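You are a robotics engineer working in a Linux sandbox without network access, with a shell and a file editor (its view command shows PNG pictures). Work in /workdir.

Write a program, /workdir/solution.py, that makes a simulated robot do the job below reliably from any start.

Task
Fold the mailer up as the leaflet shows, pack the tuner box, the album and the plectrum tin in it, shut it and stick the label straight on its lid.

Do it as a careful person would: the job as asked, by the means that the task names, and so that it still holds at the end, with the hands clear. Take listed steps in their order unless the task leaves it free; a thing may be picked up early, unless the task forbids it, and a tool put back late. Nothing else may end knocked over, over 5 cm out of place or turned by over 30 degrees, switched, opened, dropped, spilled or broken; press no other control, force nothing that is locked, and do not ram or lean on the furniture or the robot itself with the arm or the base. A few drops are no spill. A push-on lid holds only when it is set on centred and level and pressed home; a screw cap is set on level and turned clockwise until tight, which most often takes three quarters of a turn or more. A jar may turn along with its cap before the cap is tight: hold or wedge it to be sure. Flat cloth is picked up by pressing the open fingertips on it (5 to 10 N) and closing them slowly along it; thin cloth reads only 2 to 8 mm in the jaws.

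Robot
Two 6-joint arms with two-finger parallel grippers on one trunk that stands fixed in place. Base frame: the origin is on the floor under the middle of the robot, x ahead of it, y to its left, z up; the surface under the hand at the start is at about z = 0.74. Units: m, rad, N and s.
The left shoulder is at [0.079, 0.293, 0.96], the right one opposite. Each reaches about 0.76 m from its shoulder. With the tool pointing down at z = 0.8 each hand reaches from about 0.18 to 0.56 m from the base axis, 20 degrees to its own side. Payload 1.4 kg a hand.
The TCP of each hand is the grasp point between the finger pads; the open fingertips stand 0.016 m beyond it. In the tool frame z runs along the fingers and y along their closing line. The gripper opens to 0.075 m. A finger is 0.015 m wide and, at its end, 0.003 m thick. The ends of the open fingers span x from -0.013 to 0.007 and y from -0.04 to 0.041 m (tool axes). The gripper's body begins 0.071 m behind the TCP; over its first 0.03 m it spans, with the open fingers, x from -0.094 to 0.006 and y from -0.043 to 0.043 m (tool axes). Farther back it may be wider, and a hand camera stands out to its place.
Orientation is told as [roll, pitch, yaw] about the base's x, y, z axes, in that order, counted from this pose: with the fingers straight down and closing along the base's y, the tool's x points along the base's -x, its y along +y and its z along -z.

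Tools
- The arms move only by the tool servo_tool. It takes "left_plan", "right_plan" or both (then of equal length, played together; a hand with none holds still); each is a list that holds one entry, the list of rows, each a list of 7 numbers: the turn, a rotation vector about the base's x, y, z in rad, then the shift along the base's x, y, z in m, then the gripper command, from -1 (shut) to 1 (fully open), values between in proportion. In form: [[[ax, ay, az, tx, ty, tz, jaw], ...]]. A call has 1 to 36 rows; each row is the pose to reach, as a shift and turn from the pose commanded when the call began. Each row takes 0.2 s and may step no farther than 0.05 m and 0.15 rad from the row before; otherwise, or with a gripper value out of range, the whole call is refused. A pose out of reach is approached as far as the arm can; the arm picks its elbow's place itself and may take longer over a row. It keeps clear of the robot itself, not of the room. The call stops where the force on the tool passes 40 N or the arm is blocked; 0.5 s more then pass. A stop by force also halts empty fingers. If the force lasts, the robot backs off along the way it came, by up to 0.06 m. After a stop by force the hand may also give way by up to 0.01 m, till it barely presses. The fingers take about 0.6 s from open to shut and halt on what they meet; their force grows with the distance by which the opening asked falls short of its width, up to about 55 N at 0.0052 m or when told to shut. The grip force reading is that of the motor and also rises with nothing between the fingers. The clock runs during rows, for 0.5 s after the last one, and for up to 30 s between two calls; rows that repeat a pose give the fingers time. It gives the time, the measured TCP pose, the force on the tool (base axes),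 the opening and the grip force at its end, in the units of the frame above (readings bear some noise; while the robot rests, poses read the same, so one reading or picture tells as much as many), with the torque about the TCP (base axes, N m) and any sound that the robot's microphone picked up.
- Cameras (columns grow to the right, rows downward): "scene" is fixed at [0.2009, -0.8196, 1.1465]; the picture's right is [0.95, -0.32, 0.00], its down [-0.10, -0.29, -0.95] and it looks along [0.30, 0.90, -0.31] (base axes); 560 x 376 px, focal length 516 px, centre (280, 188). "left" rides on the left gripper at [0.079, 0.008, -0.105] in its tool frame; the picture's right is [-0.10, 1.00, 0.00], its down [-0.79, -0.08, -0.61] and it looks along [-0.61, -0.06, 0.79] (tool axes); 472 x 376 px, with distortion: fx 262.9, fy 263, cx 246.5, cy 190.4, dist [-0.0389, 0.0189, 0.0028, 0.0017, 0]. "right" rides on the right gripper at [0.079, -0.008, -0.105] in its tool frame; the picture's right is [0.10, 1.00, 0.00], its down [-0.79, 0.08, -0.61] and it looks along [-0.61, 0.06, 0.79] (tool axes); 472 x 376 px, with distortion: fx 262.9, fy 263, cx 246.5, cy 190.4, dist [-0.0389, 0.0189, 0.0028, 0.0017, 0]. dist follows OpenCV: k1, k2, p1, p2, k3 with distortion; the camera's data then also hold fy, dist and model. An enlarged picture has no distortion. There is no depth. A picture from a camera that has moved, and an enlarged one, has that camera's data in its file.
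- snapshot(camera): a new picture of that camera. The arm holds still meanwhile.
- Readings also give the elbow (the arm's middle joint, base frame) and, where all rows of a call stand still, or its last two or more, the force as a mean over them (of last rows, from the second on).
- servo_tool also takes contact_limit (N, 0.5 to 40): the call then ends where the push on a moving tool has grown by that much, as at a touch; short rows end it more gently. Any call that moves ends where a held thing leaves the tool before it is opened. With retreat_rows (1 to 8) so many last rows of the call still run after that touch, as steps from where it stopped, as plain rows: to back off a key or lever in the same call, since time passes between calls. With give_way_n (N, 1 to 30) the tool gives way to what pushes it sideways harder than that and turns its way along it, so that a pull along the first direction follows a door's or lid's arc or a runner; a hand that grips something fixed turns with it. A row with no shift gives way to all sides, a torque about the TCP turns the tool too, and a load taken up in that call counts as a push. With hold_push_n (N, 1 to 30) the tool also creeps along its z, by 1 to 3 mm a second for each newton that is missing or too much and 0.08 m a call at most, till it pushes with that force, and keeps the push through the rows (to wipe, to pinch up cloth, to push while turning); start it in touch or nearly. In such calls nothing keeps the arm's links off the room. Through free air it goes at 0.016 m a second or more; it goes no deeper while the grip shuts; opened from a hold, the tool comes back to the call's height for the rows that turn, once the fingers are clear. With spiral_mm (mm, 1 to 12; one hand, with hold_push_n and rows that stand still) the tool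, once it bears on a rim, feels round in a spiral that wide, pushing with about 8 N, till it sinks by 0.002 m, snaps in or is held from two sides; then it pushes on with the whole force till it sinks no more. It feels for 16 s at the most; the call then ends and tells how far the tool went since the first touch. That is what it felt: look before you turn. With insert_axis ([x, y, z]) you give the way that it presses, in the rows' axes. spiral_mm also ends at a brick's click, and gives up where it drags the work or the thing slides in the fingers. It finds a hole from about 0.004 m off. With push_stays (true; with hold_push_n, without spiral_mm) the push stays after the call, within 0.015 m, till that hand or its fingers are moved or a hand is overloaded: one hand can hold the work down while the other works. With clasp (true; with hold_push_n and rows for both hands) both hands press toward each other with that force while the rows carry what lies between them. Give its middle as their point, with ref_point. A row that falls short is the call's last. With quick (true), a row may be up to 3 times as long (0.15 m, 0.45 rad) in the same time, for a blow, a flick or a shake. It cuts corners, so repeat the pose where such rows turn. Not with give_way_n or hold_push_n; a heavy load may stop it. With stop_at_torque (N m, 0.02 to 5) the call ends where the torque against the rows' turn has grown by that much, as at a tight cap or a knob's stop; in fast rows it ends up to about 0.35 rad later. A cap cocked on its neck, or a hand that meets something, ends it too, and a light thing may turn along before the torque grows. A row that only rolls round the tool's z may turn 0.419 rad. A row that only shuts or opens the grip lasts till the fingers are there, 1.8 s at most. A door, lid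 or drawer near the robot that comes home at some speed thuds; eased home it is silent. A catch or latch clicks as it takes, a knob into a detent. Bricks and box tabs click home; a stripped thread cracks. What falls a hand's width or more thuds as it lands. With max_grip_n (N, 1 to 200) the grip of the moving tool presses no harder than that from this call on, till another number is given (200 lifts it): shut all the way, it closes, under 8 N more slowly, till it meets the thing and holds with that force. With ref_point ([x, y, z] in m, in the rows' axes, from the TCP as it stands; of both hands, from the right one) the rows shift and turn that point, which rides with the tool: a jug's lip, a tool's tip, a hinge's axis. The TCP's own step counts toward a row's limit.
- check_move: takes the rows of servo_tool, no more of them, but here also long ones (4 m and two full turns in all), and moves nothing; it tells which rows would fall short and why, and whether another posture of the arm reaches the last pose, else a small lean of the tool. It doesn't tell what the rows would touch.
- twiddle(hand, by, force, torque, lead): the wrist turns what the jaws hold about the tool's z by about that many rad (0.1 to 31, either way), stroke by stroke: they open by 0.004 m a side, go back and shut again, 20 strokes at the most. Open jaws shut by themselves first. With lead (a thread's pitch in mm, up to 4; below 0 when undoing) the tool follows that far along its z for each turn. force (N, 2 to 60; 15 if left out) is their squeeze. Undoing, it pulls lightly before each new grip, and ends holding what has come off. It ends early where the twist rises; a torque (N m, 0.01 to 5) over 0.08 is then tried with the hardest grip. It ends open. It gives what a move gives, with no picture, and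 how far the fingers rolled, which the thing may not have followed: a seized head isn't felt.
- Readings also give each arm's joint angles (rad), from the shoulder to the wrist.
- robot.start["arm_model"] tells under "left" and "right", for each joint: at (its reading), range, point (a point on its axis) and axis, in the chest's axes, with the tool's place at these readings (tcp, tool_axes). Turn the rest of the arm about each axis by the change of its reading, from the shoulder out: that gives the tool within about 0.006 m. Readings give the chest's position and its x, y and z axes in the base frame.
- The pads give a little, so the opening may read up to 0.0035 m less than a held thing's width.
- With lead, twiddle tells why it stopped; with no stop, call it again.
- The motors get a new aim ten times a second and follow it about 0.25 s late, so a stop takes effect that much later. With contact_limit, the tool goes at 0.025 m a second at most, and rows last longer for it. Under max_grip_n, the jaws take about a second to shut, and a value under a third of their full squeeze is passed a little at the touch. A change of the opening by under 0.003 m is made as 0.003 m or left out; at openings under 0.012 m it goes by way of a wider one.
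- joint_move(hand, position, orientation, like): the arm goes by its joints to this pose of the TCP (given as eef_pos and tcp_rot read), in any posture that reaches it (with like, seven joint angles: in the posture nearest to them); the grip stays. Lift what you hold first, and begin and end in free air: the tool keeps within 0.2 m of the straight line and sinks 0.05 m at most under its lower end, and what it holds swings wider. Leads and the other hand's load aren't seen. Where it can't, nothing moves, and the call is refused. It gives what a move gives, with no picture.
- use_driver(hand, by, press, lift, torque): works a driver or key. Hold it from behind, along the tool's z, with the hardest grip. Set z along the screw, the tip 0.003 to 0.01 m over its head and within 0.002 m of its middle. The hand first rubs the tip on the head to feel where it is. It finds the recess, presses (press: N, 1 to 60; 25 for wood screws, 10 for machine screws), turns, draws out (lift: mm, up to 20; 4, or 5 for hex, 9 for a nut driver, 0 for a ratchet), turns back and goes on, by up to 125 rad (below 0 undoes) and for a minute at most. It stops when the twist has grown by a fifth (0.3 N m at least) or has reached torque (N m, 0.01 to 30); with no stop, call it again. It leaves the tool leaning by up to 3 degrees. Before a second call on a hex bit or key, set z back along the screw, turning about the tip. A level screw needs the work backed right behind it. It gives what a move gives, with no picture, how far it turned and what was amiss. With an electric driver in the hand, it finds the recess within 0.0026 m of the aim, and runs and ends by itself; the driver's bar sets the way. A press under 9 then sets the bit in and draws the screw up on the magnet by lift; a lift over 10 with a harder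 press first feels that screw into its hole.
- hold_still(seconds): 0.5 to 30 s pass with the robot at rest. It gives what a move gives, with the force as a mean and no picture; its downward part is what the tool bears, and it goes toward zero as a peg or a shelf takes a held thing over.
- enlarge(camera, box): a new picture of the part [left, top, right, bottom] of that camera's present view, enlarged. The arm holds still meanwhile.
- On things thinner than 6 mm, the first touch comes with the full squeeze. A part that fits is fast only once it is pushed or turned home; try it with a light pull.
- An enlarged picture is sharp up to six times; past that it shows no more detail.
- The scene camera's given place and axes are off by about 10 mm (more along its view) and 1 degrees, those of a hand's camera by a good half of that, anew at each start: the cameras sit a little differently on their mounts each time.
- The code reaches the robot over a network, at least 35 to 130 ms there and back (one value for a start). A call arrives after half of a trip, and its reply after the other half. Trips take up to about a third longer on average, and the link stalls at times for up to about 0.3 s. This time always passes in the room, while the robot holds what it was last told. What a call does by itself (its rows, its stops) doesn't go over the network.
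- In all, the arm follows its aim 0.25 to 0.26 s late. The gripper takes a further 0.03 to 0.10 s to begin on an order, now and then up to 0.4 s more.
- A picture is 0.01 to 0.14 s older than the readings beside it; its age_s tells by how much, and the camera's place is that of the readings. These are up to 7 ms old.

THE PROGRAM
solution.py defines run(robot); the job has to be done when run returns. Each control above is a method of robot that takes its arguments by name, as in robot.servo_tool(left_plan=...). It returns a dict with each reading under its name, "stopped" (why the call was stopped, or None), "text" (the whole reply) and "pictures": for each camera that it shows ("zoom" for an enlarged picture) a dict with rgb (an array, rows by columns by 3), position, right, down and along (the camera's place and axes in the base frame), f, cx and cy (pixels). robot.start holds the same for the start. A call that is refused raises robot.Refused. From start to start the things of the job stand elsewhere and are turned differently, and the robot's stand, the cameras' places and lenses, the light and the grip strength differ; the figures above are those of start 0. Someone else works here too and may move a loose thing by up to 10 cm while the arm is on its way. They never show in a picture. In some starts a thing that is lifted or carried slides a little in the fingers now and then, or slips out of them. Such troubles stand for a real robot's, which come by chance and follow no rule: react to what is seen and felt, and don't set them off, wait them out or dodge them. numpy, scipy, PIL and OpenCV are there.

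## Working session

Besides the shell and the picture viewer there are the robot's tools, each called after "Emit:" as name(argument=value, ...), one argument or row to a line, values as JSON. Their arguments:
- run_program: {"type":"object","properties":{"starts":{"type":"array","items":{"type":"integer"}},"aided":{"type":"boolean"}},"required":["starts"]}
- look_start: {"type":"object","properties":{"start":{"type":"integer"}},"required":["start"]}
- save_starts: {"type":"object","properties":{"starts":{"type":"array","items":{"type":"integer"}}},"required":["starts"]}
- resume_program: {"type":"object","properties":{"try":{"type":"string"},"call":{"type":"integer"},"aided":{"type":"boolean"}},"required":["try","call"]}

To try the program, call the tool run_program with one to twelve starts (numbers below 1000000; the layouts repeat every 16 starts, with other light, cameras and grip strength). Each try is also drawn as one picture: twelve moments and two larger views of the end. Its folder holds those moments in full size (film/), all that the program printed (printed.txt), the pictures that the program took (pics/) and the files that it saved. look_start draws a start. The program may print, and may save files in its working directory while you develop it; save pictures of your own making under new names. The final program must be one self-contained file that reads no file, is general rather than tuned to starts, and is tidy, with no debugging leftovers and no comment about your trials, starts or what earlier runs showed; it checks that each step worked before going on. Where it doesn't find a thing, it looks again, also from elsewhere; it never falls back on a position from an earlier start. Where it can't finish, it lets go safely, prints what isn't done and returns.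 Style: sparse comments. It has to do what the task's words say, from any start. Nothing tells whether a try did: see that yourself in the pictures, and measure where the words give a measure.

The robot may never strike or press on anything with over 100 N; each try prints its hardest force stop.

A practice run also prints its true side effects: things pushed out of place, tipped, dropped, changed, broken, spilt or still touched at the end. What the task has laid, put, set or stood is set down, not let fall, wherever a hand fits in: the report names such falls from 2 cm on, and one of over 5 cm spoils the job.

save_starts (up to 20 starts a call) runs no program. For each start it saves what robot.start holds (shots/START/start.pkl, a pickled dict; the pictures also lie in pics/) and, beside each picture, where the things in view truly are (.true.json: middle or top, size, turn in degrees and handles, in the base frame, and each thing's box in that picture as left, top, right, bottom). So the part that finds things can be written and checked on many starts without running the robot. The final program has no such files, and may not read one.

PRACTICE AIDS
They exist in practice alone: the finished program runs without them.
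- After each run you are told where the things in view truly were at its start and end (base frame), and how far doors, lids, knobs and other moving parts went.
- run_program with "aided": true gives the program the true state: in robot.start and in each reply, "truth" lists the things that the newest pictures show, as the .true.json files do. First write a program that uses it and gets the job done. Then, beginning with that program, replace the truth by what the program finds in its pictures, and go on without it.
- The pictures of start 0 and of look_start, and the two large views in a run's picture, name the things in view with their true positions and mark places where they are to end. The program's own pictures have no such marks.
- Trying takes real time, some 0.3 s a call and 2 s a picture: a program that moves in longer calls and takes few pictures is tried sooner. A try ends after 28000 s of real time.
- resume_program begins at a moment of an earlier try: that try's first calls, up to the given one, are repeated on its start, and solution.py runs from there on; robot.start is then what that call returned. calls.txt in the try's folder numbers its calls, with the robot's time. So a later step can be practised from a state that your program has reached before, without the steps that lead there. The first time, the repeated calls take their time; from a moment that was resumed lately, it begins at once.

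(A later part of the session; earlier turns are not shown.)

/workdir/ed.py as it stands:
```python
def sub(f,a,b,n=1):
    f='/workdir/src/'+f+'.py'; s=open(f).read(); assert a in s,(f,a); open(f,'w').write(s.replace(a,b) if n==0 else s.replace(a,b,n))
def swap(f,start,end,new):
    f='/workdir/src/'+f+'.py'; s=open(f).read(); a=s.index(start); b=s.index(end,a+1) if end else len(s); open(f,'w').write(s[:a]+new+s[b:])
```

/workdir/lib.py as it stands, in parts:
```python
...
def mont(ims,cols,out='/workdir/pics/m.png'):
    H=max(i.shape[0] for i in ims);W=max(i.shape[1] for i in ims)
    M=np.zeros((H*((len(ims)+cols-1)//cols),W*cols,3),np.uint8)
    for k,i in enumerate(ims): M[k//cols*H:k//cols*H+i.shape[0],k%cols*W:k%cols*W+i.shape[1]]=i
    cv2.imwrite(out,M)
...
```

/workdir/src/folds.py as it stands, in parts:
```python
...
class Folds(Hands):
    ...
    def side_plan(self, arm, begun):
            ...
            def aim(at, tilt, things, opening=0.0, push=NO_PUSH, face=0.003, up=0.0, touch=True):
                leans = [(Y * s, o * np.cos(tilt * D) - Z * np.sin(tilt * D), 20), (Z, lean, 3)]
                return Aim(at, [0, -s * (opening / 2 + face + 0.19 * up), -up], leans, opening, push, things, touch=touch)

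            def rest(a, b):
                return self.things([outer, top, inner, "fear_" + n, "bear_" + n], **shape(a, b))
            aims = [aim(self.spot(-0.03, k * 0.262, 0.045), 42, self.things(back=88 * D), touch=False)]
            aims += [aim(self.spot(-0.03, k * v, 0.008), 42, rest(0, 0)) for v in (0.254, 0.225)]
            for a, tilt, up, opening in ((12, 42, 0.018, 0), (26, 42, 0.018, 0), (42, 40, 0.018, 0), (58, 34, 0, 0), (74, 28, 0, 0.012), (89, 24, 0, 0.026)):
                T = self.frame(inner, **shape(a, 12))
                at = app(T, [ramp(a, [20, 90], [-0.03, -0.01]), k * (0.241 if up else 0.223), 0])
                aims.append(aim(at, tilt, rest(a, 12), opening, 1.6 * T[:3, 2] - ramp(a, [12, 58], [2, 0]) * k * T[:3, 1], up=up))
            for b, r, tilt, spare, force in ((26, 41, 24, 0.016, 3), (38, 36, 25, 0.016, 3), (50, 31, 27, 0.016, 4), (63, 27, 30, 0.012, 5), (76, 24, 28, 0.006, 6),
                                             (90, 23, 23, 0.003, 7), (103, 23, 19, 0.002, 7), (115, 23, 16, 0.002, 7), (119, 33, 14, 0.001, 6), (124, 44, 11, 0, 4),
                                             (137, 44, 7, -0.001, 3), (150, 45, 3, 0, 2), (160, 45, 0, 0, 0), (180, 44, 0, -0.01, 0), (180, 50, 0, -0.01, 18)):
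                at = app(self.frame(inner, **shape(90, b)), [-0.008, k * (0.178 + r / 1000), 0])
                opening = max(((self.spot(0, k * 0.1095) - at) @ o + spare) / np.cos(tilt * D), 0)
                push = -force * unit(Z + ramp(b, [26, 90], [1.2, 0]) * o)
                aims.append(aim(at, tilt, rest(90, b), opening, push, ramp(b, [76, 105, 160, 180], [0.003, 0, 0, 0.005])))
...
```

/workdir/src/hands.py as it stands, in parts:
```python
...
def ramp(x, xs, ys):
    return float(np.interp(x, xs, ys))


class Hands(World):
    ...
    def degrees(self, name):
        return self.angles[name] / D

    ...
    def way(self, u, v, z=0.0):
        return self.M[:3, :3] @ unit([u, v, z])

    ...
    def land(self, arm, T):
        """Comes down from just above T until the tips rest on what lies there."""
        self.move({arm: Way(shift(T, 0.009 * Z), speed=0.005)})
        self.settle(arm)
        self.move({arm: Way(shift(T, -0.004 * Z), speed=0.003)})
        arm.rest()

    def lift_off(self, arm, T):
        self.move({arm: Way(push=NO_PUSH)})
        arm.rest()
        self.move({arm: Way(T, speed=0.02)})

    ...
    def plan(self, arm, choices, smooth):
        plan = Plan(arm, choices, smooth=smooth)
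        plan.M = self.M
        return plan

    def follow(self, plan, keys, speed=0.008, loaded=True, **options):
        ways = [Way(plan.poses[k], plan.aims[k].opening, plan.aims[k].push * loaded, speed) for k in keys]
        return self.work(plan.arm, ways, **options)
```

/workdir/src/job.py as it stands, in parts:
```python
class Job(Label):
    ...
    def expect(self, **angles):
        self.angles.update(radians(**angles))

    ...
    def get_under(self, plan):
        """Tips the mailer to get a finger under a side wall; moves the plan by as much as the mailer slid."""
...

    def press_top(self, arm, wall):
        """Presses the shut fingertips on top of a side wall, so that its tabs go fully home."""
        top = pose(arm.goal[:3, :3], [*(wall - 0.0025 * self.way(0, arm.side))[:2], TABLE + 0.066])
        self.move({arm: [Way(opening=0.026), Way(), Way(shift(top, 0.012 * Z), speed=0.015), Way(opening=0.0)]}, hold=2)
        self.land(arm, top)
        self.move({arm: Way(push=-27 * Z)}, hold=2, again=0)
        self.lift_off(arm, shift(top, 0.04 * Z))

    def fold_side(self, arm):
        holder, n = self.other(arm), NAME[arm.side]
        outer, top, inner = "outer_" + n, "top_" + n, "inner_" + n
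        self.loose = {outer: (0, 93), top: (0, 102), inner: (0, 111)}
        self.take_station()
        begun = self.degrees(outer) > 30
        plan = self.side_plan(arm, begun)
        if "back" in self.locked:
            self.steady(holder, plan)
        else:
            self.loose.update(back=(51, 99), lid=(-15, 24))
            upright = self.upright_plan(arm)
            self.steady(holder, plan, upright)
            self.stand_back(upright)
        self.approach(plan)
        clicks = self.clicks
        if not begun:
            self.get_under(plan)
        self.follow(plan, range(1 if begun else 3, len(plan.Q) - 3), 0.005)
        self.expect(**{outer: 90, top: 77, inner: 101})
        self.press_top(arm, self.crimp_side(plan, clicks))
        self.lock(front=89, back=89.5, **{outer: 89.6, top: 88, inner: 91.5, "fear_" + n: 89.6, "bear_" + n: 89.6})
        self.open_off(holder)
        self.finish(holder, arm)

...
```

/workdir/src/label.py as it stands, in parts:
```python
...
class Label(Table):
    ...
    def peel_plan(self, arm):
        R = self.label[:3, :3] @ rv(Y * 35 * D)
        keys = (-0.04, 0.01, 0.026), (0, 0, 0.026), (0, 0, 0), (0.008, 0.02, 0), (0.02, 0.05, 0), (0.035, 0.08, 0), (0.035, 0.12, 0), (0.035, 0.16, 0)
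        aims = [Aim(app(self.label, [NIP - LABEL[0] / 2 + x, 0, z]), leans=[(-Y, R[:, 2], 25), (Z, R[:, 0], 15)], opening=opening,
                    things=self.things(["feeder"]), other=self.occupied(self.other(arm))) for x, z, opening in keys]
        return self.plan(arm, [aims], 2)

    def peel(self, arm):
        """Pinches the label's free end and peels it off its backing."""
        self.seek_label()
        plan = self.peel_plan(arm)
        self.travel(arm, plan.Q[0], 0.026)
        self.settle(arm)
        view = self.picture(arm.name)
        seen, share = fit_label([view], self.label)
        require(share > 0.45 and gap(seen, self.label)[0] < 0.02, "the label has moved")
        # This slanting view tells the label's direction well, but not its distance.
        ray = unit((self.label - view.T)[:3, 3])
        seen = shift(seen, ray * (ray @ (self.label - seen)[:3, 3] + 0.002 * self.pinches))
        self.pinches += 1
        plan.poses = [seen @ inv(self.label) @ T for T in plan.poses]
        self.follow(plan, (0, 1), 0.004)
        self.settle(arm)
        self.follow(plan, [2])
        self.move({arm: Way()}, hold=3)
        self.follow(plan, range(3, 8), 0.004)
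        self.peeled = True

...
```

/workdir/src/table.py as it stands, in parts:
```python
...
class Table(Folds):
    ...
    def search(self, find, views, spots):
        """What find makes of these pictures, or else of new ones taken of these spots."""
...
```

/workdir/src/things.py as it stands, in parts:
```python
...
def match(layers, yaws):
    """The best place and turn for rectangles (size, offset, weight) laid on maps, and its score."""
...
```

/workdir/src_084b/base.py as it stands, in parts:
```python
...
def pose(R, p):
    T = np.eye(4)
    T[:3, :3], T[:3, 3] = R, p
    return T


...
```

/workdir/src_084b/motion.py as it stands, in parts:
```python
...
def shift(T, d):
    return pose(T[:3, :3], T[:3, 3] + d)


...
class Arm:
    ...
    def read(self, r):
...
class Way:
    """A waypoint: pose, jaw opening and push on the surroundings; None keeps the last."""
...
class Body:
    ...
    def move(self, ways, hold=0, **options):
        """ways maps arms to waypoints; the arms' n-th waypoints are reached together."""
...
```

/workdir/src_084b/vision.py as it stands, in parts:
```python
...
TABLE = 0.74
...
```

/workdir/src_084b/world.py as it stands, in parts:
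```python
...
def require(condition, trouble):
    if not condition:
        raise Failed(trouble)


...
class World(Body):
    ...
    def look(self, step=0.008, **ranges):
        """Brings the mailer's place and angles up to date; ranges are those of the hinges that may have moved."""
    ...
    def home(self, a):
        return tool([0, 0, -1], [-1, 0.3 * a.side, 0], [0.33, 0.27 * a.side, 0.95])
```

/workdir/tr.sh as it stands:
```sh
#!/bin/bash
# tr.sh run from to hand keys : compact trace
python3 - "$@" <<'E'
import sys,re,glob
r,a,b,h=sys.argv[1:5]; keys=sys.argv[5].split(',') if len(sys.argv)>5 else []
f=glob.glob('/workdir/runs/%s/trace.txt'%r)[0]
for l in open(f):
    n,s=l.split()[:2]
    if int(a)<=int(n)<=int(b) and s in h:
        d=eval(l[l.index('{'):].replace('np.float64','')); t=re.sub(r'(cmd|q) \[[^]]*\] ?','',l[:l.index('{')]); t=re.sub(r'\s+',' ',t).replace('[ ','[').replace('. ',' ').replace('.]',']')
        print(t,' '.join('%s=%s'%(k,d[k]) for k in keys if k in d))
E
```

View /workdir/runs/095_start79/film.png

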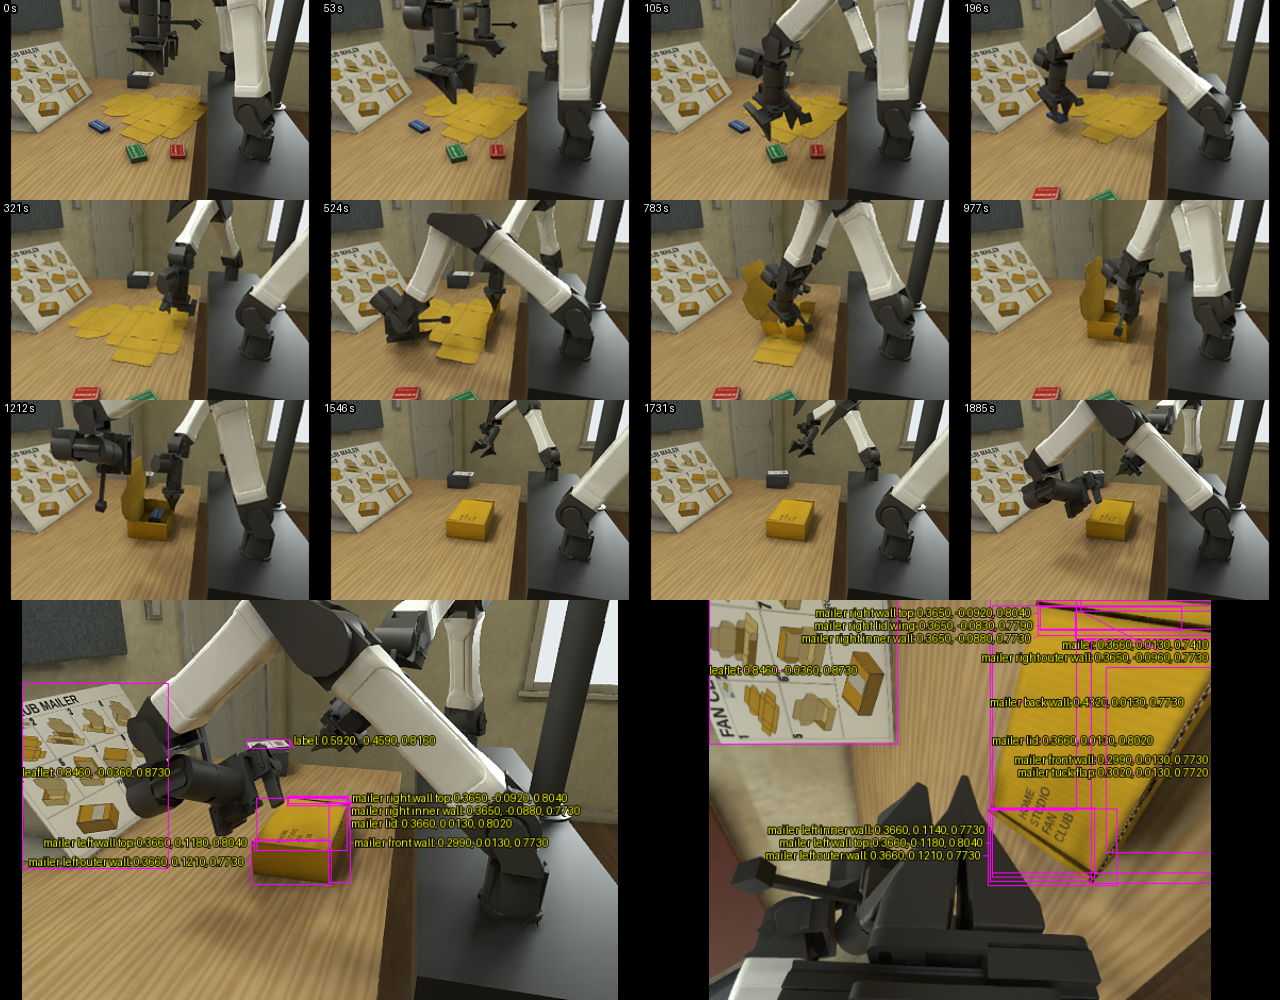

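```bash
cd /workdir; cat lib.py | head -40; python3 - <<'EOF'
import pickle,glob
exec(open('lib.py').read())
import numpy as np
for f in sorted(glob.glob('runs/095_start79/shot0[678]*.pkl')):
    n=int(f[-8:-4])
    if n<672: continue
    s=pickle.load(open(f,'rb'))
    print(n,s['kw'],[(t['name'],t['centre'],t.get('yaw'),t.get('tilt')) for t in s['truth'] if 'label' in t['name']])
EOF
./tr.sh 095_start79 710 800 r | cut -c1-200 | grep -v "goal \[-" ; sed -n '/def send/,$p' src/motion.py
```

```text
import pickle,glob,os,sys,json,time
for _n in open('/workdir/srcs').read().split(): exec(open('/workdir/'+_n).read())
np.set_printoptions(suppress=True,linewidth=200,precision=2)
def log(*a): print(*a)
def draw(view,C,angles,sc=1):
    im=cv2.resize(view.rgb[:,:,::-1],None,fx=sc,fy=sc,interpolation=cv2.INTER_CUBIC)
    n,at,px,nm=visible_edges(view,frames(C,angles))
    for p in px: cv2.circle(im,tuple(np.round((p+0.5)*sc-0.5).astype(int).tolist()),1,(255,0,0),-1)
    return im
def mont(ims,cols,out='/workdir/pics/m.png'):
    H=max(i.shape[0] for i in ims);W=max(i.shape[1] for i in ims)
    M=np.zeros((H*((len(ims)+cols-1)//cols),W*cols,3),np.uint8)
    for k,i in enumerate(ims): M[k//cols*H:k//cols*H+i.shape[0],k%cols*W:k%cols*W+i.shape[1]]=i
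    cv2.imwrite(out,M)
def sketch(items,M,views=('top','side','front'),S=900,W=400,H=380,label=''):
    """items: list of ('arm',arm,q,width) / ('box',M,angles) / ('pts',P)"""
    out=[]
    for vw in views:
        A={'top':np.array([[0,-1,0],[-1,0,0]]),'side':np.array([[1,0,0],[0,0,-1]]),'front':np.array([[0,-1,0],[0,0,-1]])}[vw]
        c={'top':[0.04,0,0],'side':[0.03,0,0.16],'front':[0,0,0.16]}[vw]
        im=np.full((H,W,3),255,np.uint8)
        px=lambda P:np.round(((app(inv(M),P)-c)@A.T*S+[W/2,H/2])*16).astype(np.int32)
        for it in items:
            if it[0]=='box':
                for n,T in panel_poses(it[2]).items():
                    o=PANELS[n][3]; cv2.polylines(im,[px(app(it[1]@T,np.c_[o,0*o[:,0]+MID]))],True,(0,140,200),1,cv2.LINE_AA,4)
            elif it[0]=='pts':
                for p in px(it[1]): cv2.circle(im,tuple((p//16).tolist()),0,(90,90,90),-1)
            else:
                h,l=it[1].solids(it[2],it[3])
                for s in h+l[2:]: cv2.polylines(im,[cv2.convexHull(px(s))],True,(200,0,0) if it[1].side>0 else (0,130,0),1,cv2.LINE_AA,4)
        cv2.putText(im,label,(3,14),0,0.45,(0,0,0)); cv2.rectangle(im,(0,0),(W-1,H-1),(150,150,150)); out.append(im)
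    return out
def offline(start=3):
    class Rb: pass
    r=Rb(); r.start=pickle.load(open(f'/workdir/shots/{start}/start.pkl','rb'))
    return globals().get('Job',World)(r)
def pshow(p,M):
    for a,T,c,q in zip(p.aims,p.poses,p.costs,p.Q):
        R=M[:3,:3].T@T[:3,:3]
672 {'camera': 'left', 'box': [106, 11, 311, 174]} [('label', [0.528, -0.445, 0.815], -85.0, 0)]
675 {'camera': 'right'} [('label', [0.528, -0.445, 0.815], -85.0, 0), ('label feeder', [0.554, -0.442, 0.777], -85.0, 0)]
676 {'camera': 'scene'} [('label', [0.528, -0.445, 0.815], -85.0, 0), ('label feeder', [0.554, -0.442, 0.777], -85.0, 0)]
681 {'camera': 'right'} [('label', [0.528, -0.445, 0.815], -85.0, 0), ('label feeder', [0.554, -0.442, 0.777], -85.0, 0)]
695 {'camera': 'left', 'box': [121, 14, 467, 290]} [('label', [0.547, -0.454, 0.815], -78.0, 0)]
696 {'camera': 'scene', 'box': [156, 133, 363, 272]} [('label', [0.547, -0.454, 0.815], -78.0, 0)]
707 {'camera': 'scene', 'box': [177, 169, 343, 281]} [('label', [0.547, -0.454, 0.815], -78.0, 0)]
708 {'camera': 'right', 'box': [180, 17, 381, 177]} [('label', [0.547, -0.454, 0.815], -78.0, 0)]
709 {'camera': 'left', 'box': [112, 13, 315, 175]} [('label', [0.547, -0.454, 0.815], -78.0, 0)]
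712 {'camera': 'right'} [('label', [0.547, -0.454, 0.815], -78.0, 0), ('label feeder', [0.554, -0.442, 0.777], -85.0, 0)]
713 {'camera': 'scene'} [('label', [0.547, -0.454, 0.815], -78.0, 0), ('label feeder', [0.554, -0.442, 0.777], -85.0, 0)]
717 {'camera': 'right'} [('label', [0.547, -0.454, 0.815], -78.0, 0), ('label feeder', [0.554, -0.442, 0.777], -85.0, 0)]
730 {'camera': 'left', 'box': [119, 14, 466, 290]} [('label', [0.566, -0.458, 0.815], -69.0, 0)]
731 {'camera': 'scene', 'box': [156, 133, 363, 272]} [('label', [0.566, -0.458, 0.815], -69.0, 0)]
742 {'camera': 'scene', 'box': [177, 169, 343, 281]} [('label', [0.566, -0.458, 0.815], -69.0, 0)]
743 {'camera': 'right', 'box': [181, 16, 382, 176]} [('label', [0.566, -0.458, 0.815], -69.0, 0)]
744 {'camera': 'left', 'box': [110, 14, 314, 175]} [('label', [0.566, -0.458, 0.815], -69.0, 0)]
747 {'camera': 'right'} [('label', [0.566, -0.458, 0.815], -69.0, 0), ('label feeder', [0.557, -0.441, 0.777], -88.0, 0)]
748 {'camera': 'scene'} [('label', [0.566, -0.458, 0.815], -69.0, 0), ('label feeder', [0.557, -0.441, 0.777], -88.0, 0)]
754 {'camera': 'right'} [('label', [0.566, -0.458, 0.815], -69.0, 0), ('label feeder', [0.557, -0.441, 0.777], -88.0, 0)]
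767 {'camera': 'left', 'box': [121, 13, 467, 290]} [('label', [0.579, -0.46, 0.816], -63.0, 0)]
768 {'camera': 'scene', 'box': [156, 133, 363, 272]} [('label', [0.579, -0.46, 0.816], -63.0, 0)]
779 {'camera': 'scene', 'box': [177, 169, 343, 281]} [('label', [0.579, -0.46, 0.816], -63.0, 0)]
780 {'camera': 'right', 'box': [177, 15, 378, 175]} [('label', [0.579, -0.46, 0.816], -63.0, 0)]
781 {'camera': 'left', 'box': [111, 13, 314, 175]} [('label', [0.579, -0.46, 0.816], -63.0, 0)]
784 {'camera': 'right'} [('label', [0.579, -0.46, 0.816], -63.0, 0), ('label feeder', [0.568, -0.443, 0.777], -82.0, 0)]
785 {'camera': 'scene'} [('label', [0.579, -0.46, 0.816], -63.0, 0), ('label feeder', [0.568, -0.443, 0.777], -82.0, 0)]
791 {'camera': 'right'} [('label', [0.579, -0.46, 0.816], -63.0, 0), ('label feeder', [0.568, -0.443, 0.777], -82.0, 0)]
806 {'camera': 'left', 'box': [120, 15, 467, 291]} [('label', [0.592, -0.459, 0.816], -59.0, 0)]
807 {'camera': 'scene', 'box': [156, 133, 363, 272]} [('label', [0.592, -0.459, 0.816], -59.0, 0)]
808 {'camera': 'scene'} [('label', [0.592, -0.459, 0.816], -59.0, 0)]
711 r goal [98.6 -483.4 175.9] at [98.6 -482.5 174.6] push [0 0 0] F [-1.2 3 -0.9] w 0.0747  
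715 r goal [99.1 -487.2 84.4] at [93.4 -484.7 77 ] push [0 0 0] F [-0.4 0.1 0.4] w 0.0258  
716 r goal [99.1 -487.2 84.4] at [99.5 -487.6 85.4] push [0 0 0] F [1 -0.6 -2 ] w 0.0258  
718 r goal [139.4 -474.6 76.1] at [137.8 -476.8 74.3] push [0 0 0] F [-0.9 0.4 1 ] w 0.0258  
719 r goal [139.4 -474.6 76.1] at [137.5 -474.5 71.3] push [0 0 0] F [-1.3 -0.3 1.2] w 0.0258  
720 r goal [139.4 -474.6 76.1] at [138.5 -473.9 74.2] push [0 0 0] F [0.2 -0.3 -1.2] w 0.0258  
721 r goal [139.4 -474.6 76.1] at [139.4 -473.7 76.4] push [0 0 0] F [-0.5 0.6 -1.4] w 0.0258  
722 r goal [139.4 -474.6 76.1] at [137.1 -473.9 73.6] push [0 0 0] F [-6.3 0.3 0.4] w 0.007  
723 r goal [139.4 -474.6 76.1] at [137 -473.9 73.4] push [0 0 0] F [-4 1 -0.3] w 0.007  
726 r goal [173.6 -467.4 236.1] at [173.7 -468 235.7] push [0 0 0] F [-0.3 0.1 -1.7] w 0.0  
726 r goal [173.6 -467.4 236.1] at [173.7 -468 235.7] push [0 0 0] F [-0.3 0.1 -1.7] w 0.0  
746 r goal [115.8 -492.2 175.6] at [115.1 -490.3 173.6] push [0 0 0] F [-1.6 2.1 -0.4] w 0.075  
750 r goal [122.3 -504.9 84.2] at [116.7 -503.6 75.9] push [0 0 0] F [0.7 -1.5 2.3] w 0.0259  
751 r goal [122.3 -504.9 84.2] at [120.8 -504 82.3] push [0 0 0] F [-0.1 -0.1 -1.2] w 0.0259  
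752 r goal [122.3 -504.9 84.2] at [124.8 -505 87.5] push [0 0 0] F [1.5 1.1 -2 ] w 0.0259  
753 r goal [122.3 -504.9 84.2] at [121.3 -504.3 83.5] push [0 0 0] F [1.9 -0.5 -2.4] w 0.0259  
755 r goal [162.8 -485.8 76 ] at [151.3 -490.8 65.7] push [0 0 0] F [-10.9 1.6 5.6] w 0.0267  
756 r goal [162.8 -485.8 76 ] at [151.3 -490.1 64.7] push [0 0 0] F [-13.9 0.6 5.1] w 0.0269  
757 r goal [162.8 -485.8 76 ] at [152.1 -489.1 65.1] push [0 0 0] F [-15.6 -0.1 2.5] w 0.027  
758 r goal [162.8 -485.8 76 ] at [155 -487 65.6] push [0 0 0] F [-13.6 -1.3 1.1] w 0.0269  
759 r goal [162.8 -485.8 76 ] at [159.5 -495.6 76.1] push [0 0 0] F [-5.3 -2.5 -2.4] w 0.0067  
760 r goal [162.8 -485.8 76 ] at [159.1 -495.7 75.7] push [0 0 0] F [-4 -2.7 -3.5] w 0.0067  
763 r goal [195.3 -473.1 236 ] at [195.9 -473.8 234.3] push [0 0 0] F [-0.6 -0 -2.2] w 0.0  
763 r goal [195.3 -473.1 236 ] at [195.9 -473.8 234.3] push [0 0 0] F [-0.6 -0 -2.2] w 0.0  
783 r goal [133.7 -495.4 175.3] at [133.7 -495.8 172.5] push [0 0 0] F [-2 2.1 -0.6] w 0.0746  
787 r goal [139.1 -513.5 84.3] at [133.6 -512.4 75.4] push [0 0 0] F [0.1 0.4 0.7] w 0.0254  
788 r goal [139.1 -513.5 84.3] at [138.9 -513.7 82.4] push [0 0 0] F [-0.7 0.5 -1.3] w 0.0254  
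789 r goal [139.1 -513.5 84.3] at [140.4 -514.7 84.8] push [0 0 0] F [-0.7 0.1 -2.9] w 0.0254  
790 r goal [139.1 -513.5 84.3] at [139.9 -513.9 87 ] push [0 0 0] F [-0 1.2 -2.7] w 0.0254  
792 r goal [178.3 -489 74.7] at [166.7 -496.1 65.6] push [0 0 0] F [-10.5 -0.6 5 ] w 0.0262  
793 r goal [178.3 -489 74.7] at [166.8 -496.2 64.8] push [0 0 0] F [-13.7 -0.9 6 ] w 0.0266  
794 r goal [178.3 -489 74.7] at [169.4 -496.2 65 ] push [0 0 0] F [-13.2 -2.3 4.1] w 0.0267  
795 r goal [178.3 -489 74.7] at [170.2 -495.5 65.1] push [0 0 0] F [-19.2 -2.1 6.9] w 0.0267  
796 r goal [178.3 -489 74.7] at [174.6 -502.8 72.2] push [0 0 0] F [-4.6 -2.9 0.1] w 0.0078  
797 r goal [178.3 -489 74.7] at [174.5 -502.8 72 ] push [0 0 0] F [-4.4 -1.8 -0.5] w 0.0078  
800 r goal [209.4 -473 234.7] at [201.4 -478.3 221.2] push [0 0 0] F [0.1 0.1 -2.1] w 0.0  
800 r goal [209.4 -473 234.7] at [201.4 -478.3 221.2] push [0 0 0] F [0.1 0.1 -2.1] w 0.0  
    def send(self, rows, again=2, **options):
        """Plays rows of commands; after a stop by force it takes them up again that many times."""
        count = len(next(iter(rows.values())))
        for a in range(0, count, 36):
            plans, first = {}, {h: self.arms[h].cmd for h in rows}
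            for h, part in rows.items():
                arm, part = self.arms[h], part[a:a + 36]
                C = arm.cmd @ inv(TO_TIP)
                plans[h + "_plan"] = [[
                    [*map(float, logr(T[:3, :3] @ C[:3, :3].T)), *map(float, (T @ inv(TO_TIP) - C)[:3, 3]),
                     float(np.clip(w / 0.0375 - 1, -1, 1))] for T, w in part]]
                arm.cmd = part[-1][0]
            self.reply = self.robot.servo_tool(**plans, **options)
            self.clicks += self.reply["text"].count("click")
            for arm in self.arms.values():
                arm.read(self.reply)
            short = re.findall(r"(left|right) hand out of reach.*?\(row (\d+):.*?short by ([\d.]+) m", self.reply["text"])
            stop = re.search(r"row (\d+).*(left the tool|force on the tool)", self.reply["stopped"] or "")
            if stop and (again or "left" in stop[2]):
                still = {h: [(arm.cmd, arm.opening)] for h, arm in self.arms.items() if h not in rows}
                for arm in self.arms.values():
                    arm.cmd = arm.reported
                if still:
                    self.play(still)
                done = a + min(int(stop[1]), count - a - 1)
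                return self.play({h: part[done:] for h, part in rows.items()}, again=again - ("force" in stop[2]), **options)
            if self.reply["stopped"]:
                for arm in self.arms.values():
                    arm.rebase()
                return False
            if short:
                k = min(int(row) for _, row, _ in short)
                for h in rows:
                    A, B = (first[h], *[T for T, _ in rows[h][a:]])[k - 1:k + 1]
                    left = sum(float(d) for g, row, d in short if g == h and int(row) == k)
                    self.arms[h].rebase(blend(B, A, min(1.0, left / (gap(A, B)[0] + 1e-6))))
                return False
        return True

    def play(self, rows, **options):
        """Sends commands, with rows put in where a step would be too long."""
        last = {h: self.arms[h].cmd for h in rows}
        out = {h: [] for h in rows}
        for i in range(len(next(iter(rows.values())))):
            steps = [gap(last[h] @ inv(TO_TIP), rows[h][i][0] @ inv(TO_TIP)) for h in rows]
            n = int(max(max(d / 0.047, a / 0.14) for d, a in steps)) + 1
            for h in rows:
                T, w = rows[h][i]
                out[h] += [(blend(last[h], T, (k + 1) / n), w) for k in range(n)]
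                last[h] = T
        return self.send(out, **options)

    def move(self, ways, hold=0, **options):
        """ways maps arms to waypoints; the arms' n-th waypoints are reached together."""
        ways = {a: w if isinstance(w, list) else [w] for a, w in ways.items()}
        rows = {a.name: [] for a in ways}
        for i in range(max(map(len, ways.values()))):
            legs, n = {}, 1
            for a, ws in ways.items():
                w = ws[i] if i < len(ws) else Way()
                T = a.goal if w.T is None else w.T
                push = a.push if w.push is None else np.asarray(w.push, float)
                d, ang = gap(a.goal, T)
                n = max(n, int(np.ceil(max(d / w.speed, ang / 0.12, np.linalg.norm(push - a.push) / 3) - 1e-6)))
                legs[a] = (a.goal, T, a.push, push, a.opening)
                a.opening = a.opening if w.opening is None else w.opening
            for a, (A, B, f, g, was) in legs.items():
                for t in np.arange(1, n + 1) / n:
                    rows[a.name].append((a.command(blend(A, B, t), f + t * (g - f)), was + t * (a.opening - was)))
        for h in rows:
            rows[h] += rows[h][-1:] * hold
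        return self.play(rows, **options)

    def settle(self, *arms, tol=0.0012, tries=3):
        for _ in range(tries):
            off = [a for a in arms if gap(a.at, a.goal)[0] > tol]
            if not off:
                break
            self.play({a.name: [(a.correction(), a.opening)] for a in off})

    def resync(self, arm):
        """In free air: if the hand is far from where it was sent, gives the motors an absolute command."""
        distance, angle = gap(arm.at, arm.goal)
        if distance < 0.017 and angle < 0.08:
            return False
        arm.rebase()
        try:
            self.reply = self.robot.joint_move(hand=arm.name, position=self.reply[arm.name + "_eef_pos"], orientation=self.reply[arm.name + "_tcp_rot"],
                                               like=self.reply[arm.name + "_joint angles"])
        except self.robot.Refused:
            return True
        arm.read(self.reply)
        return True
```

```bash
cd /workdir; cat > /tmp/pl.py <<'EOF'
import glob,re,numpy as np,sys
for d in sorted(glob.glob('/workdir/runs/%s*/'%sys.argv[1])):
    L=open(d+'log.txt').read()
    m=re.search(r'== 18 .*?call (\d+)',L)
    if not m: continue
    rows=[]
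    for l in open(d+'trace.txt'):
        k=re.match(r'(\d+) r goal \[([^]]*)\] at \[([^]]*)\].* F \[([^]]*)\] w (\S+) q \[([^]]*)\]',l)
        if k and int(k[1])>int(m[1]): rows.append((int(k[1]),*[np.array(k[j].split(),float) for j in(2,3,4)],float(k[5]),k[6]))
    fits=re.findall(r'labelfit (\S+) \[([^]]*)\]',L[m.start():]); held=re.findall(r'held label \[([^]]*)\] \[([^]]*)\] (\S+) (\S+)',L[m.start():])
    print(d.split('/')[-2],'held',[(h[0].split()[0],h[3]) for h in held][:5])
    for a,b in zip(rows,rows[1:]):
        if 0.02<a[4]<0.03 and b[4]<0.015 and np.allclose(a[1],b[1]): print('   ',b[0],'off',(a[2]-a[1]).round(1),'F',a[3],'jump',(b[2]-a[2]).round(1),'F',b[3],'w',b[4],'q',' '.join(b[5].split()))
EOF
python3 /tmp/pl.py 090;python3 /tmp/pl.py 095; python3 - <<'EOF'
exec(open('lib.py').read())
ims=[]
for r,n in (('095_start79',681),('095_start79',717),('095_start79',712)):
    s=pickle.load(open('runs/%s/shot%04d.pkl'%(r,n),'rb')); ims.append(s['pic']['rgb'][:,:,::-1])
mont(ims,3)
EOF
```

```text
090_start48 held [('2.6', '0.92'), ('2.7', '0.92'), ('2.8', '0.91')]
    702 off [ 0.2  0.7 -0.3] F [ 0.9  1.3 -2.1] jump [ 3.9 -1.1 11.5] F [-1.   0.7 -0.3] w 0.0 q 19.4 22.4 147.1 -41.7 118.8 -68.4
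090_start50 held [('9.3', '0.91'), ('9.3', '0.84'), ('9.6', '0.85')]
090_start51 held [('7.7', '0.83'), ('7.3', '0.88'), ('7.1', '0.88')]
    698 off [0.9 0.7 1.2] F [ 0.7  0.2 -1.5] jump [ 1.2 -1.8 12.6] F [-4.   1.1  4.1] w 0.0002 q 29. 17.4 154.6 -41.6 123.8 -65.5
090_start52 held [('4.9', '0.59'), ('5.7', '0.57'), ('4.8', '0.57')]
    1072 off [ 0.7  0.9 -0.3] F [-0.4 -0.9 -1.8] jump [ 9.   1.  20.8] F [0.7 0.4 0.8] w 0.0003 q 21.2 27. 136.1 -38.6 110.6 -76.8
090_start53 held [('9.2', '0.59'), ('9.3', '0.62'), ('8.9', '0.61')]
    775 off [ 0.3  1.1 -0.1] F [-0.3  1.4  2.5] jump [-3.8 -0.7 -5.9] F [-8.7 -0.9  5.1] w 0.0012 q -23.7 11.5 162.4 -37.9 59. -113.4
090_start55 held [('-0.', '0.01'), ('1.1', '0.65'), ('2.3', '0.61'), ('1.9', '0.61')]
    780 off [ 0.2 -0.3  0.9] F [ 1.2 -0.7 -2. ] jump [ 8.4  0.4 18. ] F [-0.4 -0.4  0.1] w 0.0001 q -35.8 10.3 161.9 -41.6 56.1 -114.6
090_start56 held [('-1.4', '0.01'), ('0.', '0.0'), ('3.6', '0.01'), ('-1.5', '0.01')]
    697 off [-0.3 -0.7 -0.2] F [ 1.9 -0.1 -2. ] jump [-0.8 -0.7  0. ] F [ 0.4 -0.7 -2.7] w 0.0 q 4.5 23.9 148.1 -46.4 97.1 -85.4
    729 off [ 0.1 -0.6  0.4] F [ 2.6  0.7 -1.8] jump [-1.7 -0.6 -1.1] F [ 1.1  1.  -2.2] w 0.0 q 4.1 23.6 148.3 -46.5 96.3 -85.7
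    763 off [ 0.1 -1.1  1. ] F [ 1.5  0.2 -2.4] jump [-0.8 -0.2  0.3] F [ 2.1 -0.4 -2.4] w 0.0 q 4.3 23.8 148.2 -46.9 96.5 -85.7
    797 off [-2.4 -1.7 -4.3] F [1.1 0.2 1.5] jump [-1.4  0.1 -2.3] F [ 0.9 -0.1 -0.2] w 0.0 q 4.5 24.4 147.9 -45.7 97.2 -85.1
090_start57 held [('3.7', '0.88'), ('4.7', '0.79'), ('4.4', '0.89')]
    668 off [-0.5  0.7  1.4] F [ 1.3  0.8 -2.5] jump [ 3.3  0.6 14.6] F [ 0.1  0.3 -0.2] w 0.0 q 15.7 22.1 149.2 -48.1 99.1 -84.9
090_start58 held [('1.', '0.9'), ('0.4', '0.77'), ('0.4', '0.86')]
    633 off [2.5 0.  2.9] F [-0.  -0.9 -1.9] jump [ 8.9  9.2 19.9] F [-1.3  0.8  0.7] w 0.0003 q 20.4 19. 155.7 -52.7 100.7 -82.6
090_start60 held [('5.8', '0.88'), ('5.7', '0.88'), ('5.3', '0.9')]
    809 off [1.4 0.1 1.6] F [-1.6 -0.7  2. ] jump [ 4.8 -1.7 10.8] F [-4.6  2.4  5.6] w 0.0 q 9.4 20.1 154.5 -50.2 108.4 -79.
090_start61 held [('4.1', '0.91'), ('2.8', '0.66'), ('3.2', '0.67')]
    694 off [-0.6 -1.1  0.3] F [-0.7 -0.9 -1.9] jump [ 7.8 -4.2 15.6] F [-3.3  1.8  4.5] w 0.0 q -30.1 17.3 156.2 -44.2 59.9 -112.7
095_start56 held [('-4.9', '0.86'), ('-5.6', '0.89'), ('-5.8', '0.89')]
    691 off [ 1.8 -0.5  1.4] F [-1.2 -0.4  1.6] jump [ 4.4 -0.9  8.4] F [-1.4  0.   0.7] w 0.0004 q 5. 25.3 145.7 -47.7 98.1 -85.2
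095_start59 held [('4.9', '0.91'), ('4.1', '0.8'), ('4.3', '0.76')]
    764 off [-5.8 -1.8 -3.5] F [ 0.1  0.2 -1.8] jump [11.2  1.3 20.9] F [-0.9  0.8  2.1] w 0.0002 q 13.1 24.2 144. -44. 108. -76.6
095_start65 held [('-16.6', '0.01'), ('1.6', '0.84'), ('1.5', '0.9'), ('1.1', '0.84')]
    665 off [-0.8  1.5 -1. ] F [ 0.8 -0.4  2.2] jump [-0.1  1.6  5.9] F [-0.3  0.5  0.8] w 0.0 q -17.1 29. 139.1 -39.5 59.3 -113.3
    699 off [-1.2  0.4 -2.9] F [0.8 0.2 2. ] jump [ 3.3  4.4 16.3] F [-5.1  1.9  4.4] w 0.0001 q -16.9 29.7 138.8 -42.4 58.8 -113.7
095_start66 held [('-0.4', '0.89'), ('-0.3', '0.91'), ('-1.8', '0.9')]
    657 off [0.1 1.7 2.3] F [-1.2 -0.9  0.6] jump [ 5.9 -0.3 12. ] F [-5.8 -1.9  5.6] w 0.0002 q 19.4 30. 136.7 -41.9 110.1 -77.6
095_start67 held [('1.8', '0.89'), ('1.4', '0.66'), ('1.2', '0.67')]
095_start68 held [('-4.9', '0.89'), ('-2.9', '0.92'), ('-3.9', '0.89')]
    817 off [ 0.2 -0.1 -0.5] F [-0.3  1.1 -1.3] jump [11.4  4.6 22.3] F [-0.6 -0.3  0.7] w 0.0002 q 20.9 29.2 133.8 -39.8 109.1 -75.9
095_start69 held [('1.2', '0.9'), ('1.1', '0.91'), ('0.5', '0.91')]
    698 off [-1.2 -0.1 -4.1] F [-1.5  0.5  0.7] jump [10.2  0.7 17.5] F [-4.   0.   5.8] w 0.0 q -22.5 13.3 162.1 -45.5 58.6 -112.4
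095_start77 held [('1.', '0.87'), ('1.4', '0.81'), ('2.', '0.71')]
    725 off [ 0.8  0.2 -0.1] F [ 1.1 -1.1 -1.4] jump [ 4.3 -1.5 18.9] F [-0.2 -0.5  1.3] w 0.0 q -29.1 16.2 157.3 -45.7 60.8 -111.6
095_start78 held [('-1.8', '0.87'), ('-1.', '0.87'), ('-1.2', '0.88')]
    636 off [-0.9 -2.3 -1.2] F [-0.4 -0.4 -1.2] jump [ 3.7 -0.2 16.3] F [-0.  -1.2 -0.3] w 0.0004 q 23.6 35. 121.5 -27.1 121.7 -66.8
095_start79 held [('-0.2', '0.02'), ('-0.2', '0.02'), ('-14.1', '0.03'), ('-0.1', '0.03')]
    688 off [-2.   1.8 -3. ] F [-1.5  1.1  1.5] jump [10.1 -2.9 10.9] F [-0.8  0.2  0.6] w 0.0 q -26.3 24.6 145.4 -42.5 65.1 -108.9
    722 off [0.  0.9 0.3] F [-0.5  0.6 -1.4] jump [-2.3 -0.2 -2.8] F [-6.3  0.3  0.4] w 0.007 q -27.7 27.8 140.4 -38.3 63.7 -110.8
    759 off [ -7.8  -1.2 -10.4] F [-13.6  -1.3   1.1] jump [ 4.5 -8.6 10.5] F [-5.3 -2.5 -2.4] w 0.0067 q -29. 31.6 134.3 -37.6 63.5 -111.1
    796 off [-8.1 -6.5 -9.6] F [-19.2  -2.1   6.9] jump [ 4.4 -7.3  7.1] F [-4.6 -2.9  0.1] w 0.0078 q -29.4 35.4 130.8 -39.3 62.2 -111.6
```

View /workdir/pics/m.png

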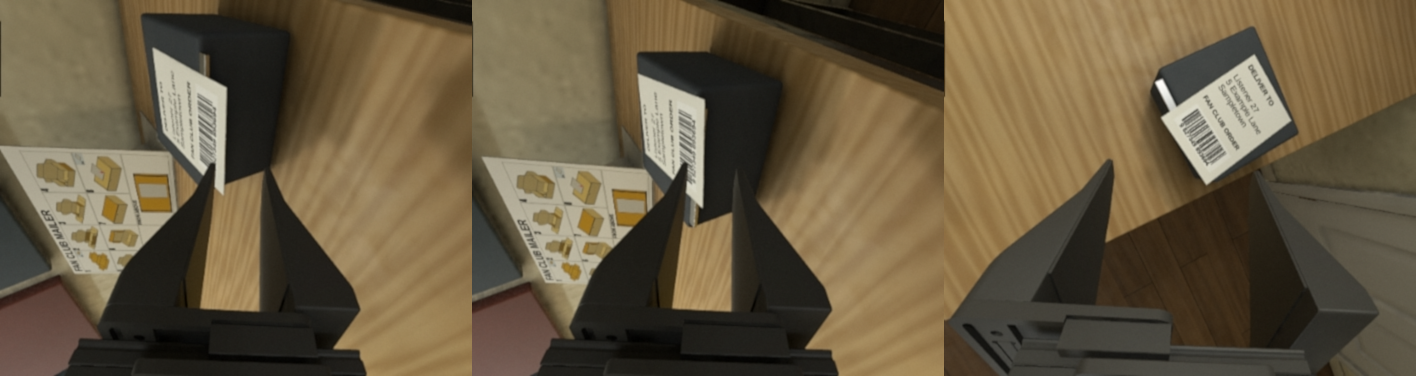

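```bash
cd /workdir; cat > /tmp/pt.py <<'EOF'
import glob,re,numpy as np,sys
for f in sorted(glob.glob('/workdir/runs/%s_*/trace.txt'%sys.argv[1])):
    L=open(f).read().split('\n')
    for j,l in enumerate(L):
        m=re.match(r'(\d+) ([lr]) goal \[([^]]*)\] at \[([^]]*)\] cmd \[[^]]*\] push \[([^]]*)\] F \[([^]]*)\]',l)
        if not m: continue
        g,a,p,F=[np.array(m[k].split(),float) for k in (3,4,5,6)]
        if abs(p[2]+27)<0.1:
            d=eval(l[l.index('{'):].replace('np.float64','')); h=m[2]; k=1 if h=='l' else -1
            e=eval(L[j-1][L[j-1].index('{'):].replace('np.float64',''))
            b=d.get('box',[0,0])
            print(f.split('/')[-2],m[1],h,'landed v %.1f z %.1f'%(k*(g[1]-b[1]),g[2]),'moved',((a-g)*[1,k,1]).round(1),'Fz',F[2],e.get('top_'+h),'->',d.get('top_'+h))
EOF
python3 /tmp/pt.py '09[05]'
```

```text
090_start48 411 l landed v 101.6 z 66.3 moved [-1.4 -0.3 -2.1] Fz 23.6 80.0 -> 94.7
090_start48 452 r landed v 100.8 z 66.4 moved [-0.7 -1.1  0.1] Fz 24.4 79.3 -> 94.8
090_start50 384 l landed v 102.4 z 66.0 moved [-1.5 -0.1 -1.5] Fz 24.2 80.4 -> 94.5
090_start50 444 r landed v 104.1 z 67.6 moved [-1.5  1.8 -0.3] Fz 29.2 79.9 -> 92.3
090_start51 367 l landed v 102.8 z 63.9 moved [-0.6 -2.2 -1.3] Fz 21.4 80.2 -> 92.5
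090_start52 714 l landed v 101.6 z 67.2 moved [-1.8 -1.7 -2.1] Fz 24.5 80.9 -> 94.3
090_start52 757 r landed v 106.6 z 67.8 moved [-3.2 -4.2 -1.2] Fz 23.0 80.9 -> 94.7
090_start53 489 l landed v 101.6 z 66.4 moved [-1.7  1.1 -1.3] Fz 26.5 80.6 -> 94.8
090_start53 531 r landed v 103.3 z 64.7 moved [-1.1 -2.  -0.2] Fz 24.0 79.7 -> 94.7
090_start55 444 l landed v 103.9 z 67.2 moved [-1.5  0.8 -1.8] Fz 24.7 79.7 -> 94.8
090_start55 481 r landed v 105.1 z 66.4 moved [ 0.3 -2.4  0.8] Fz 24.1 79.8 -> 92.3
090_start56 391 l landed v 103.0 z 65.8 moved [-0.9  2.9 -1.3] Fz 26.3 80.5 -> 94.9
090_start56 432 r landed v 102.8 z 64.7 moved [-0.9  1.4 -1.6] Fz 25.3 79.9 -> 94.7
090_start57 374 l landed v 103.2 z 65.5 moved [-1.2  0.6 -1.1] Fz 23.7 81.1 -> 92.8
090_start57 417 r landed v 104.2 z 68.2 moved [-1.6 -1.  -1.9] Fz 27.0 80.4 -> 94.9
090_start58 340 l landed v 99.0 z 64.2 moved [-1.1 -1.4 -1.7] Fz 22.7 80.6 -> 94.7
090_start58 382 r landed v 106.6 z 66.6 moved [ 0.1 -2.5  1.5] Fz 26.5 79.8 -> 92.0
090_start59 399 l landed v 99.7 z 66.2 moved [-1.9  0.1 -2.4] Fz 25.4 79.7 -> 94.7
090_start59 439 r landed v 105.6 z 66.6 moved [0.  0.8 0.7] Fz 26.4 79.6 -> 93.1
090_start60 439 l landed v 102.3 z 64.2 moved [-1.3 -1.8 -1.4] Fz 26.4 79.8 -> 94.7
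090_start60 497 r landed v 100.4 z 68.0 moved [-0.7  0.6 -0.3] Fz 25.2 80.2 -> 94.8
090_start61 389 l landed v 103.0 z 66.3 moved [-1.4 -0.5 -1.3] Fz 24.6 79.9 -> 94.9
090_start61 432 r landed v 100.2 z 66.4 moved [ 0.2 -1.5 -0.3] Fz 25.5 81.6 -> 94.8
095_start56 385 l landed v 102.5 z 65.5 moved [-0.4  2.3 -0.9] Fz 25.9 81.3 -> 94.8
095_start56 445 r landed v 101.9 z 65.0 moved [-0.4  0.5  0.2] Fz 27.1 86.2 -> 94.9
095_start59 471 l landed v 98.8 z 65.8 moved [-1.1  1.1 -2. ] Fz 25.4 80.7 -> 94.8
095_start59 512 r landed v 104.3 z 66.9 moved [0.4 0.4 0.2] Fz 25.5 80.2 -> 94.8
095_start65 360 l landed v 100.5 z 65.9 moved [-0.6 -2.7 -0.1] Fz 24.1 80.6 -> 94.7
095_start65 417 r landed v 101.1 z 69.0 moved [-1.8  0.9 -1.1] Fz 25.7 80.1 -> 94.2
095_start66 358 l landed v 101.9 z 66.2 moved [ 0.1 -1.6  0.7] Fz 25.1 80.5 -> 94.9
095_start66 398 r landed v 98.8 z 65.8 moved [-1.   0.6 -0.8] Fz 25.7 80.6 -> 94.2
095_start67 391 l landed v 100.9 z 64.7 moved [-1.8 -3.  -2.6] Fz 24.4 80.1 -> 94.9
095_start67 436 r landed v 100.0 z 65.5 moved [-2.2 -1.1 -1.9] Fz 24.9 84.3 -> 94.6
095_start68 492 l landed v 96.9 z 55.7 moved [-15.9  -5.8 -19.5] Fz 16.3 81.5 -> 81.5
095_start68 563 r landed v 102.5 z 65.8 moved [-1.7 -3.6 -0.7] Fz 23.1 81.7 -> 94.6
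095_start69 406 l landed v 102.4 z 66.2 moved [-1.4  1.9 -1.4] Fz 24.9 80.0 -> 94.2
095_start69 446 r landed v 100.1 z 66.1 moved [-1.  -2.5 -1.8] Fz 24.4 80.2 -> 94.7
095_start70 371 l landed v 102.5 z 67.0 moved [-0.7 -0.4  0.5] Fz 25.9 81.2 -> 94.8
095_start71 401 l landed v 103.1 z 66.4 moved [-1.6  1.6 -1.3] Fz 24.2 79.7 -> 94.1
095_start77 435 l landed v 101.2 z 65.0 moved [-2.  -0.8 -2.6] Fz 27.3 80.6 -> 94.9
095_start77 476 r landed v 105.6 z 67.7 moved [ 0.8 -1.6  0.4] Fz 26.1 79.5 -> 94.6
095_start78 360 l landed v 103.0 z 65.5 moved [-1.1  2.8 -1.7] Fz 24.5 79.9 -> 94.6
095_start78 398 r landed v 103.1 z 68.0 moved [-0.9 -1.8 -0.4] Fz 24.1 79.8 -> 94.8
095_start79 400 l landed v 100.6 z 64.8 moved [-1.3  0.5 -1.8] Fz 24.4 81.1 -> 94.9
095_start79 439 r landed v 100.6 z 67.9 moved [-1.7 -3.1  0.8] Fz 25.1 80.0 -> 94.7
```

```bash
cd /workdir; cat > /tmp/e.py <<'EOF'
exec(open('/workdir/ed.py').read())
swap('job','    def press_top(','    def fold_side(','''    def press_top(self, arm, wall):
        """Presses the shut fingertips on top of a side wall, so that its tabs go fully home."""
        top = pose(arm.goal[:3, :3], [*wall[:2], TABLE + 0.066])
        self.move({arm: [Way(opening=0.026), Way(), Way(shift(top, 0.012 * Z), speed=0.015), Way(opening=0.0)]}, hold=2)
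        for out in (-0.001, 0.004, -0.006):
            self.land(arm, shift(top, out * self.way(0, arm.side)))
            self.move({arm: Way(push=-27 * Z)}, hold=2, again=0)
            met = arm.at[2, 3] > TABLE + 0.055
            self.lift_off(arm, shift(top, 0.04 * Z))
            if met:
                return

''')
sub('job','''        begun = self.degrees(outer) > 30
''','''        begun = self.degrees(outer) > 30 and self.degrees(top) + self.degrees(inner) > 60
''')
sub('job','''            self.get_under(plan)
        self.follow(plan, range(1 if begun else 3, len(plan.Q) - 3), 0.005)
''','''            self.get_under(plan)
            self.follow(plan, range(3, 9), 0.005)
            self.expect(**{outer: 87, top: 6, inner: 6})
            self.look(0.004, **{outer: (0, 93)})
            require(self.degrees(outer) > 55, "a side wall slipped off the finger")
        self.follow(plan, range(1 if begun else 9, len(plan.Q) - 3), 0.005)
''')
sub('folds','((12, 42, 0.018, 0), (26, 42, 0.018, 0), (42, 40, 0.018, 0), (58,','((12, 42, 0.022, 0), (26, 42, 0.027, 0), (42, 40, 0.027, 0), (58,')
sub('folds','k * (0.241 if up else 0.223), 0]','k * (0.241 if up else ramp(a, [74, 89], [0.214, 0.219])), 0]')
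sub('label','(0, 0, 0), (0.008, 0.02, 0), (0.02, 0.05, 0)','(0.005, 0.014, 0), (0.011, 0.028, 0), (0.02, 0.05, 0)')
sub('label','''        self.follow(plan, [2])
''','''        self.follow(plan, [2], 0.003)
''')
sub('label','''        """Pinches the label's free end and peels it off its backing."""''','''        """Pinches the label's free end, rising as it tilts between the pads, and peels it off its backing."""''')
EOF
python3 /tmp/e.py; cat dry.py | head -30; ls exp | tail -20; cat exp/pr2.py
```

```text
"""dry.py exp.py state : runs the program with a perfect, blind robot"""
exec(open('/workdir/lib.py').read())
class Fake:
    n=0; time=0; truth=[]; start={}
    class Refused(Exception): pass
    def hold_still(s,**k): return {}
    def check_move(s,**k): return {'text':''}
TRACK=[]
def _fsend(b,rows,**o):
    for h,p in rows.items():
        a=b.arms[h]; a.cmd=a.reported=p[-1][0]; a.q=a.q_goal; a.at=a.goal; a.width=max(p[-1][1],getattr(b,'fake_width',0.0025)); a.force=-a.push
    b.robot.time+=0.2*len(p)+0.7; b.clicks+=1
    TRACK.append((b.left.q,b.left.width,b.right.q,b.right.width,b.M,dict(b.angles)))
    return True
Body.send=_fsend
class FakeFit:
    share=0.8; support=dict.fromkeys(NAMES,0.8); doubt=dict.fromkeys(NAMES,0.01)
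World.look=lambda b,*a,**k:FakeFit
Hands.sight=lambda b,arm:b.M
def zoom(*a,**k): pass
def tshow(*a,**k): pass
def mshow(*a,**k): pass
def save(*a,**k): pass
_log=log
def log(*a):
    if a and str(a[0])=='   travel' and a[3]>0.008: return
    _log(*a)
if __name__=='__main__':
    exec(open(sys.argv[1]).read())
    def begin(robot):
e41.py
e42.py
e43.py
e44.py
e5.py
e6.py
e7.py
e8.py
e9.py
e90.py
e91.py
job_old.txt
old_job.py
pr.py
pr2.py
s9.py
side.py
stall.py
table_old.txt
x.py
def run(robot):
    b=begin(robot); b.loose={}; b.prise_front()
```

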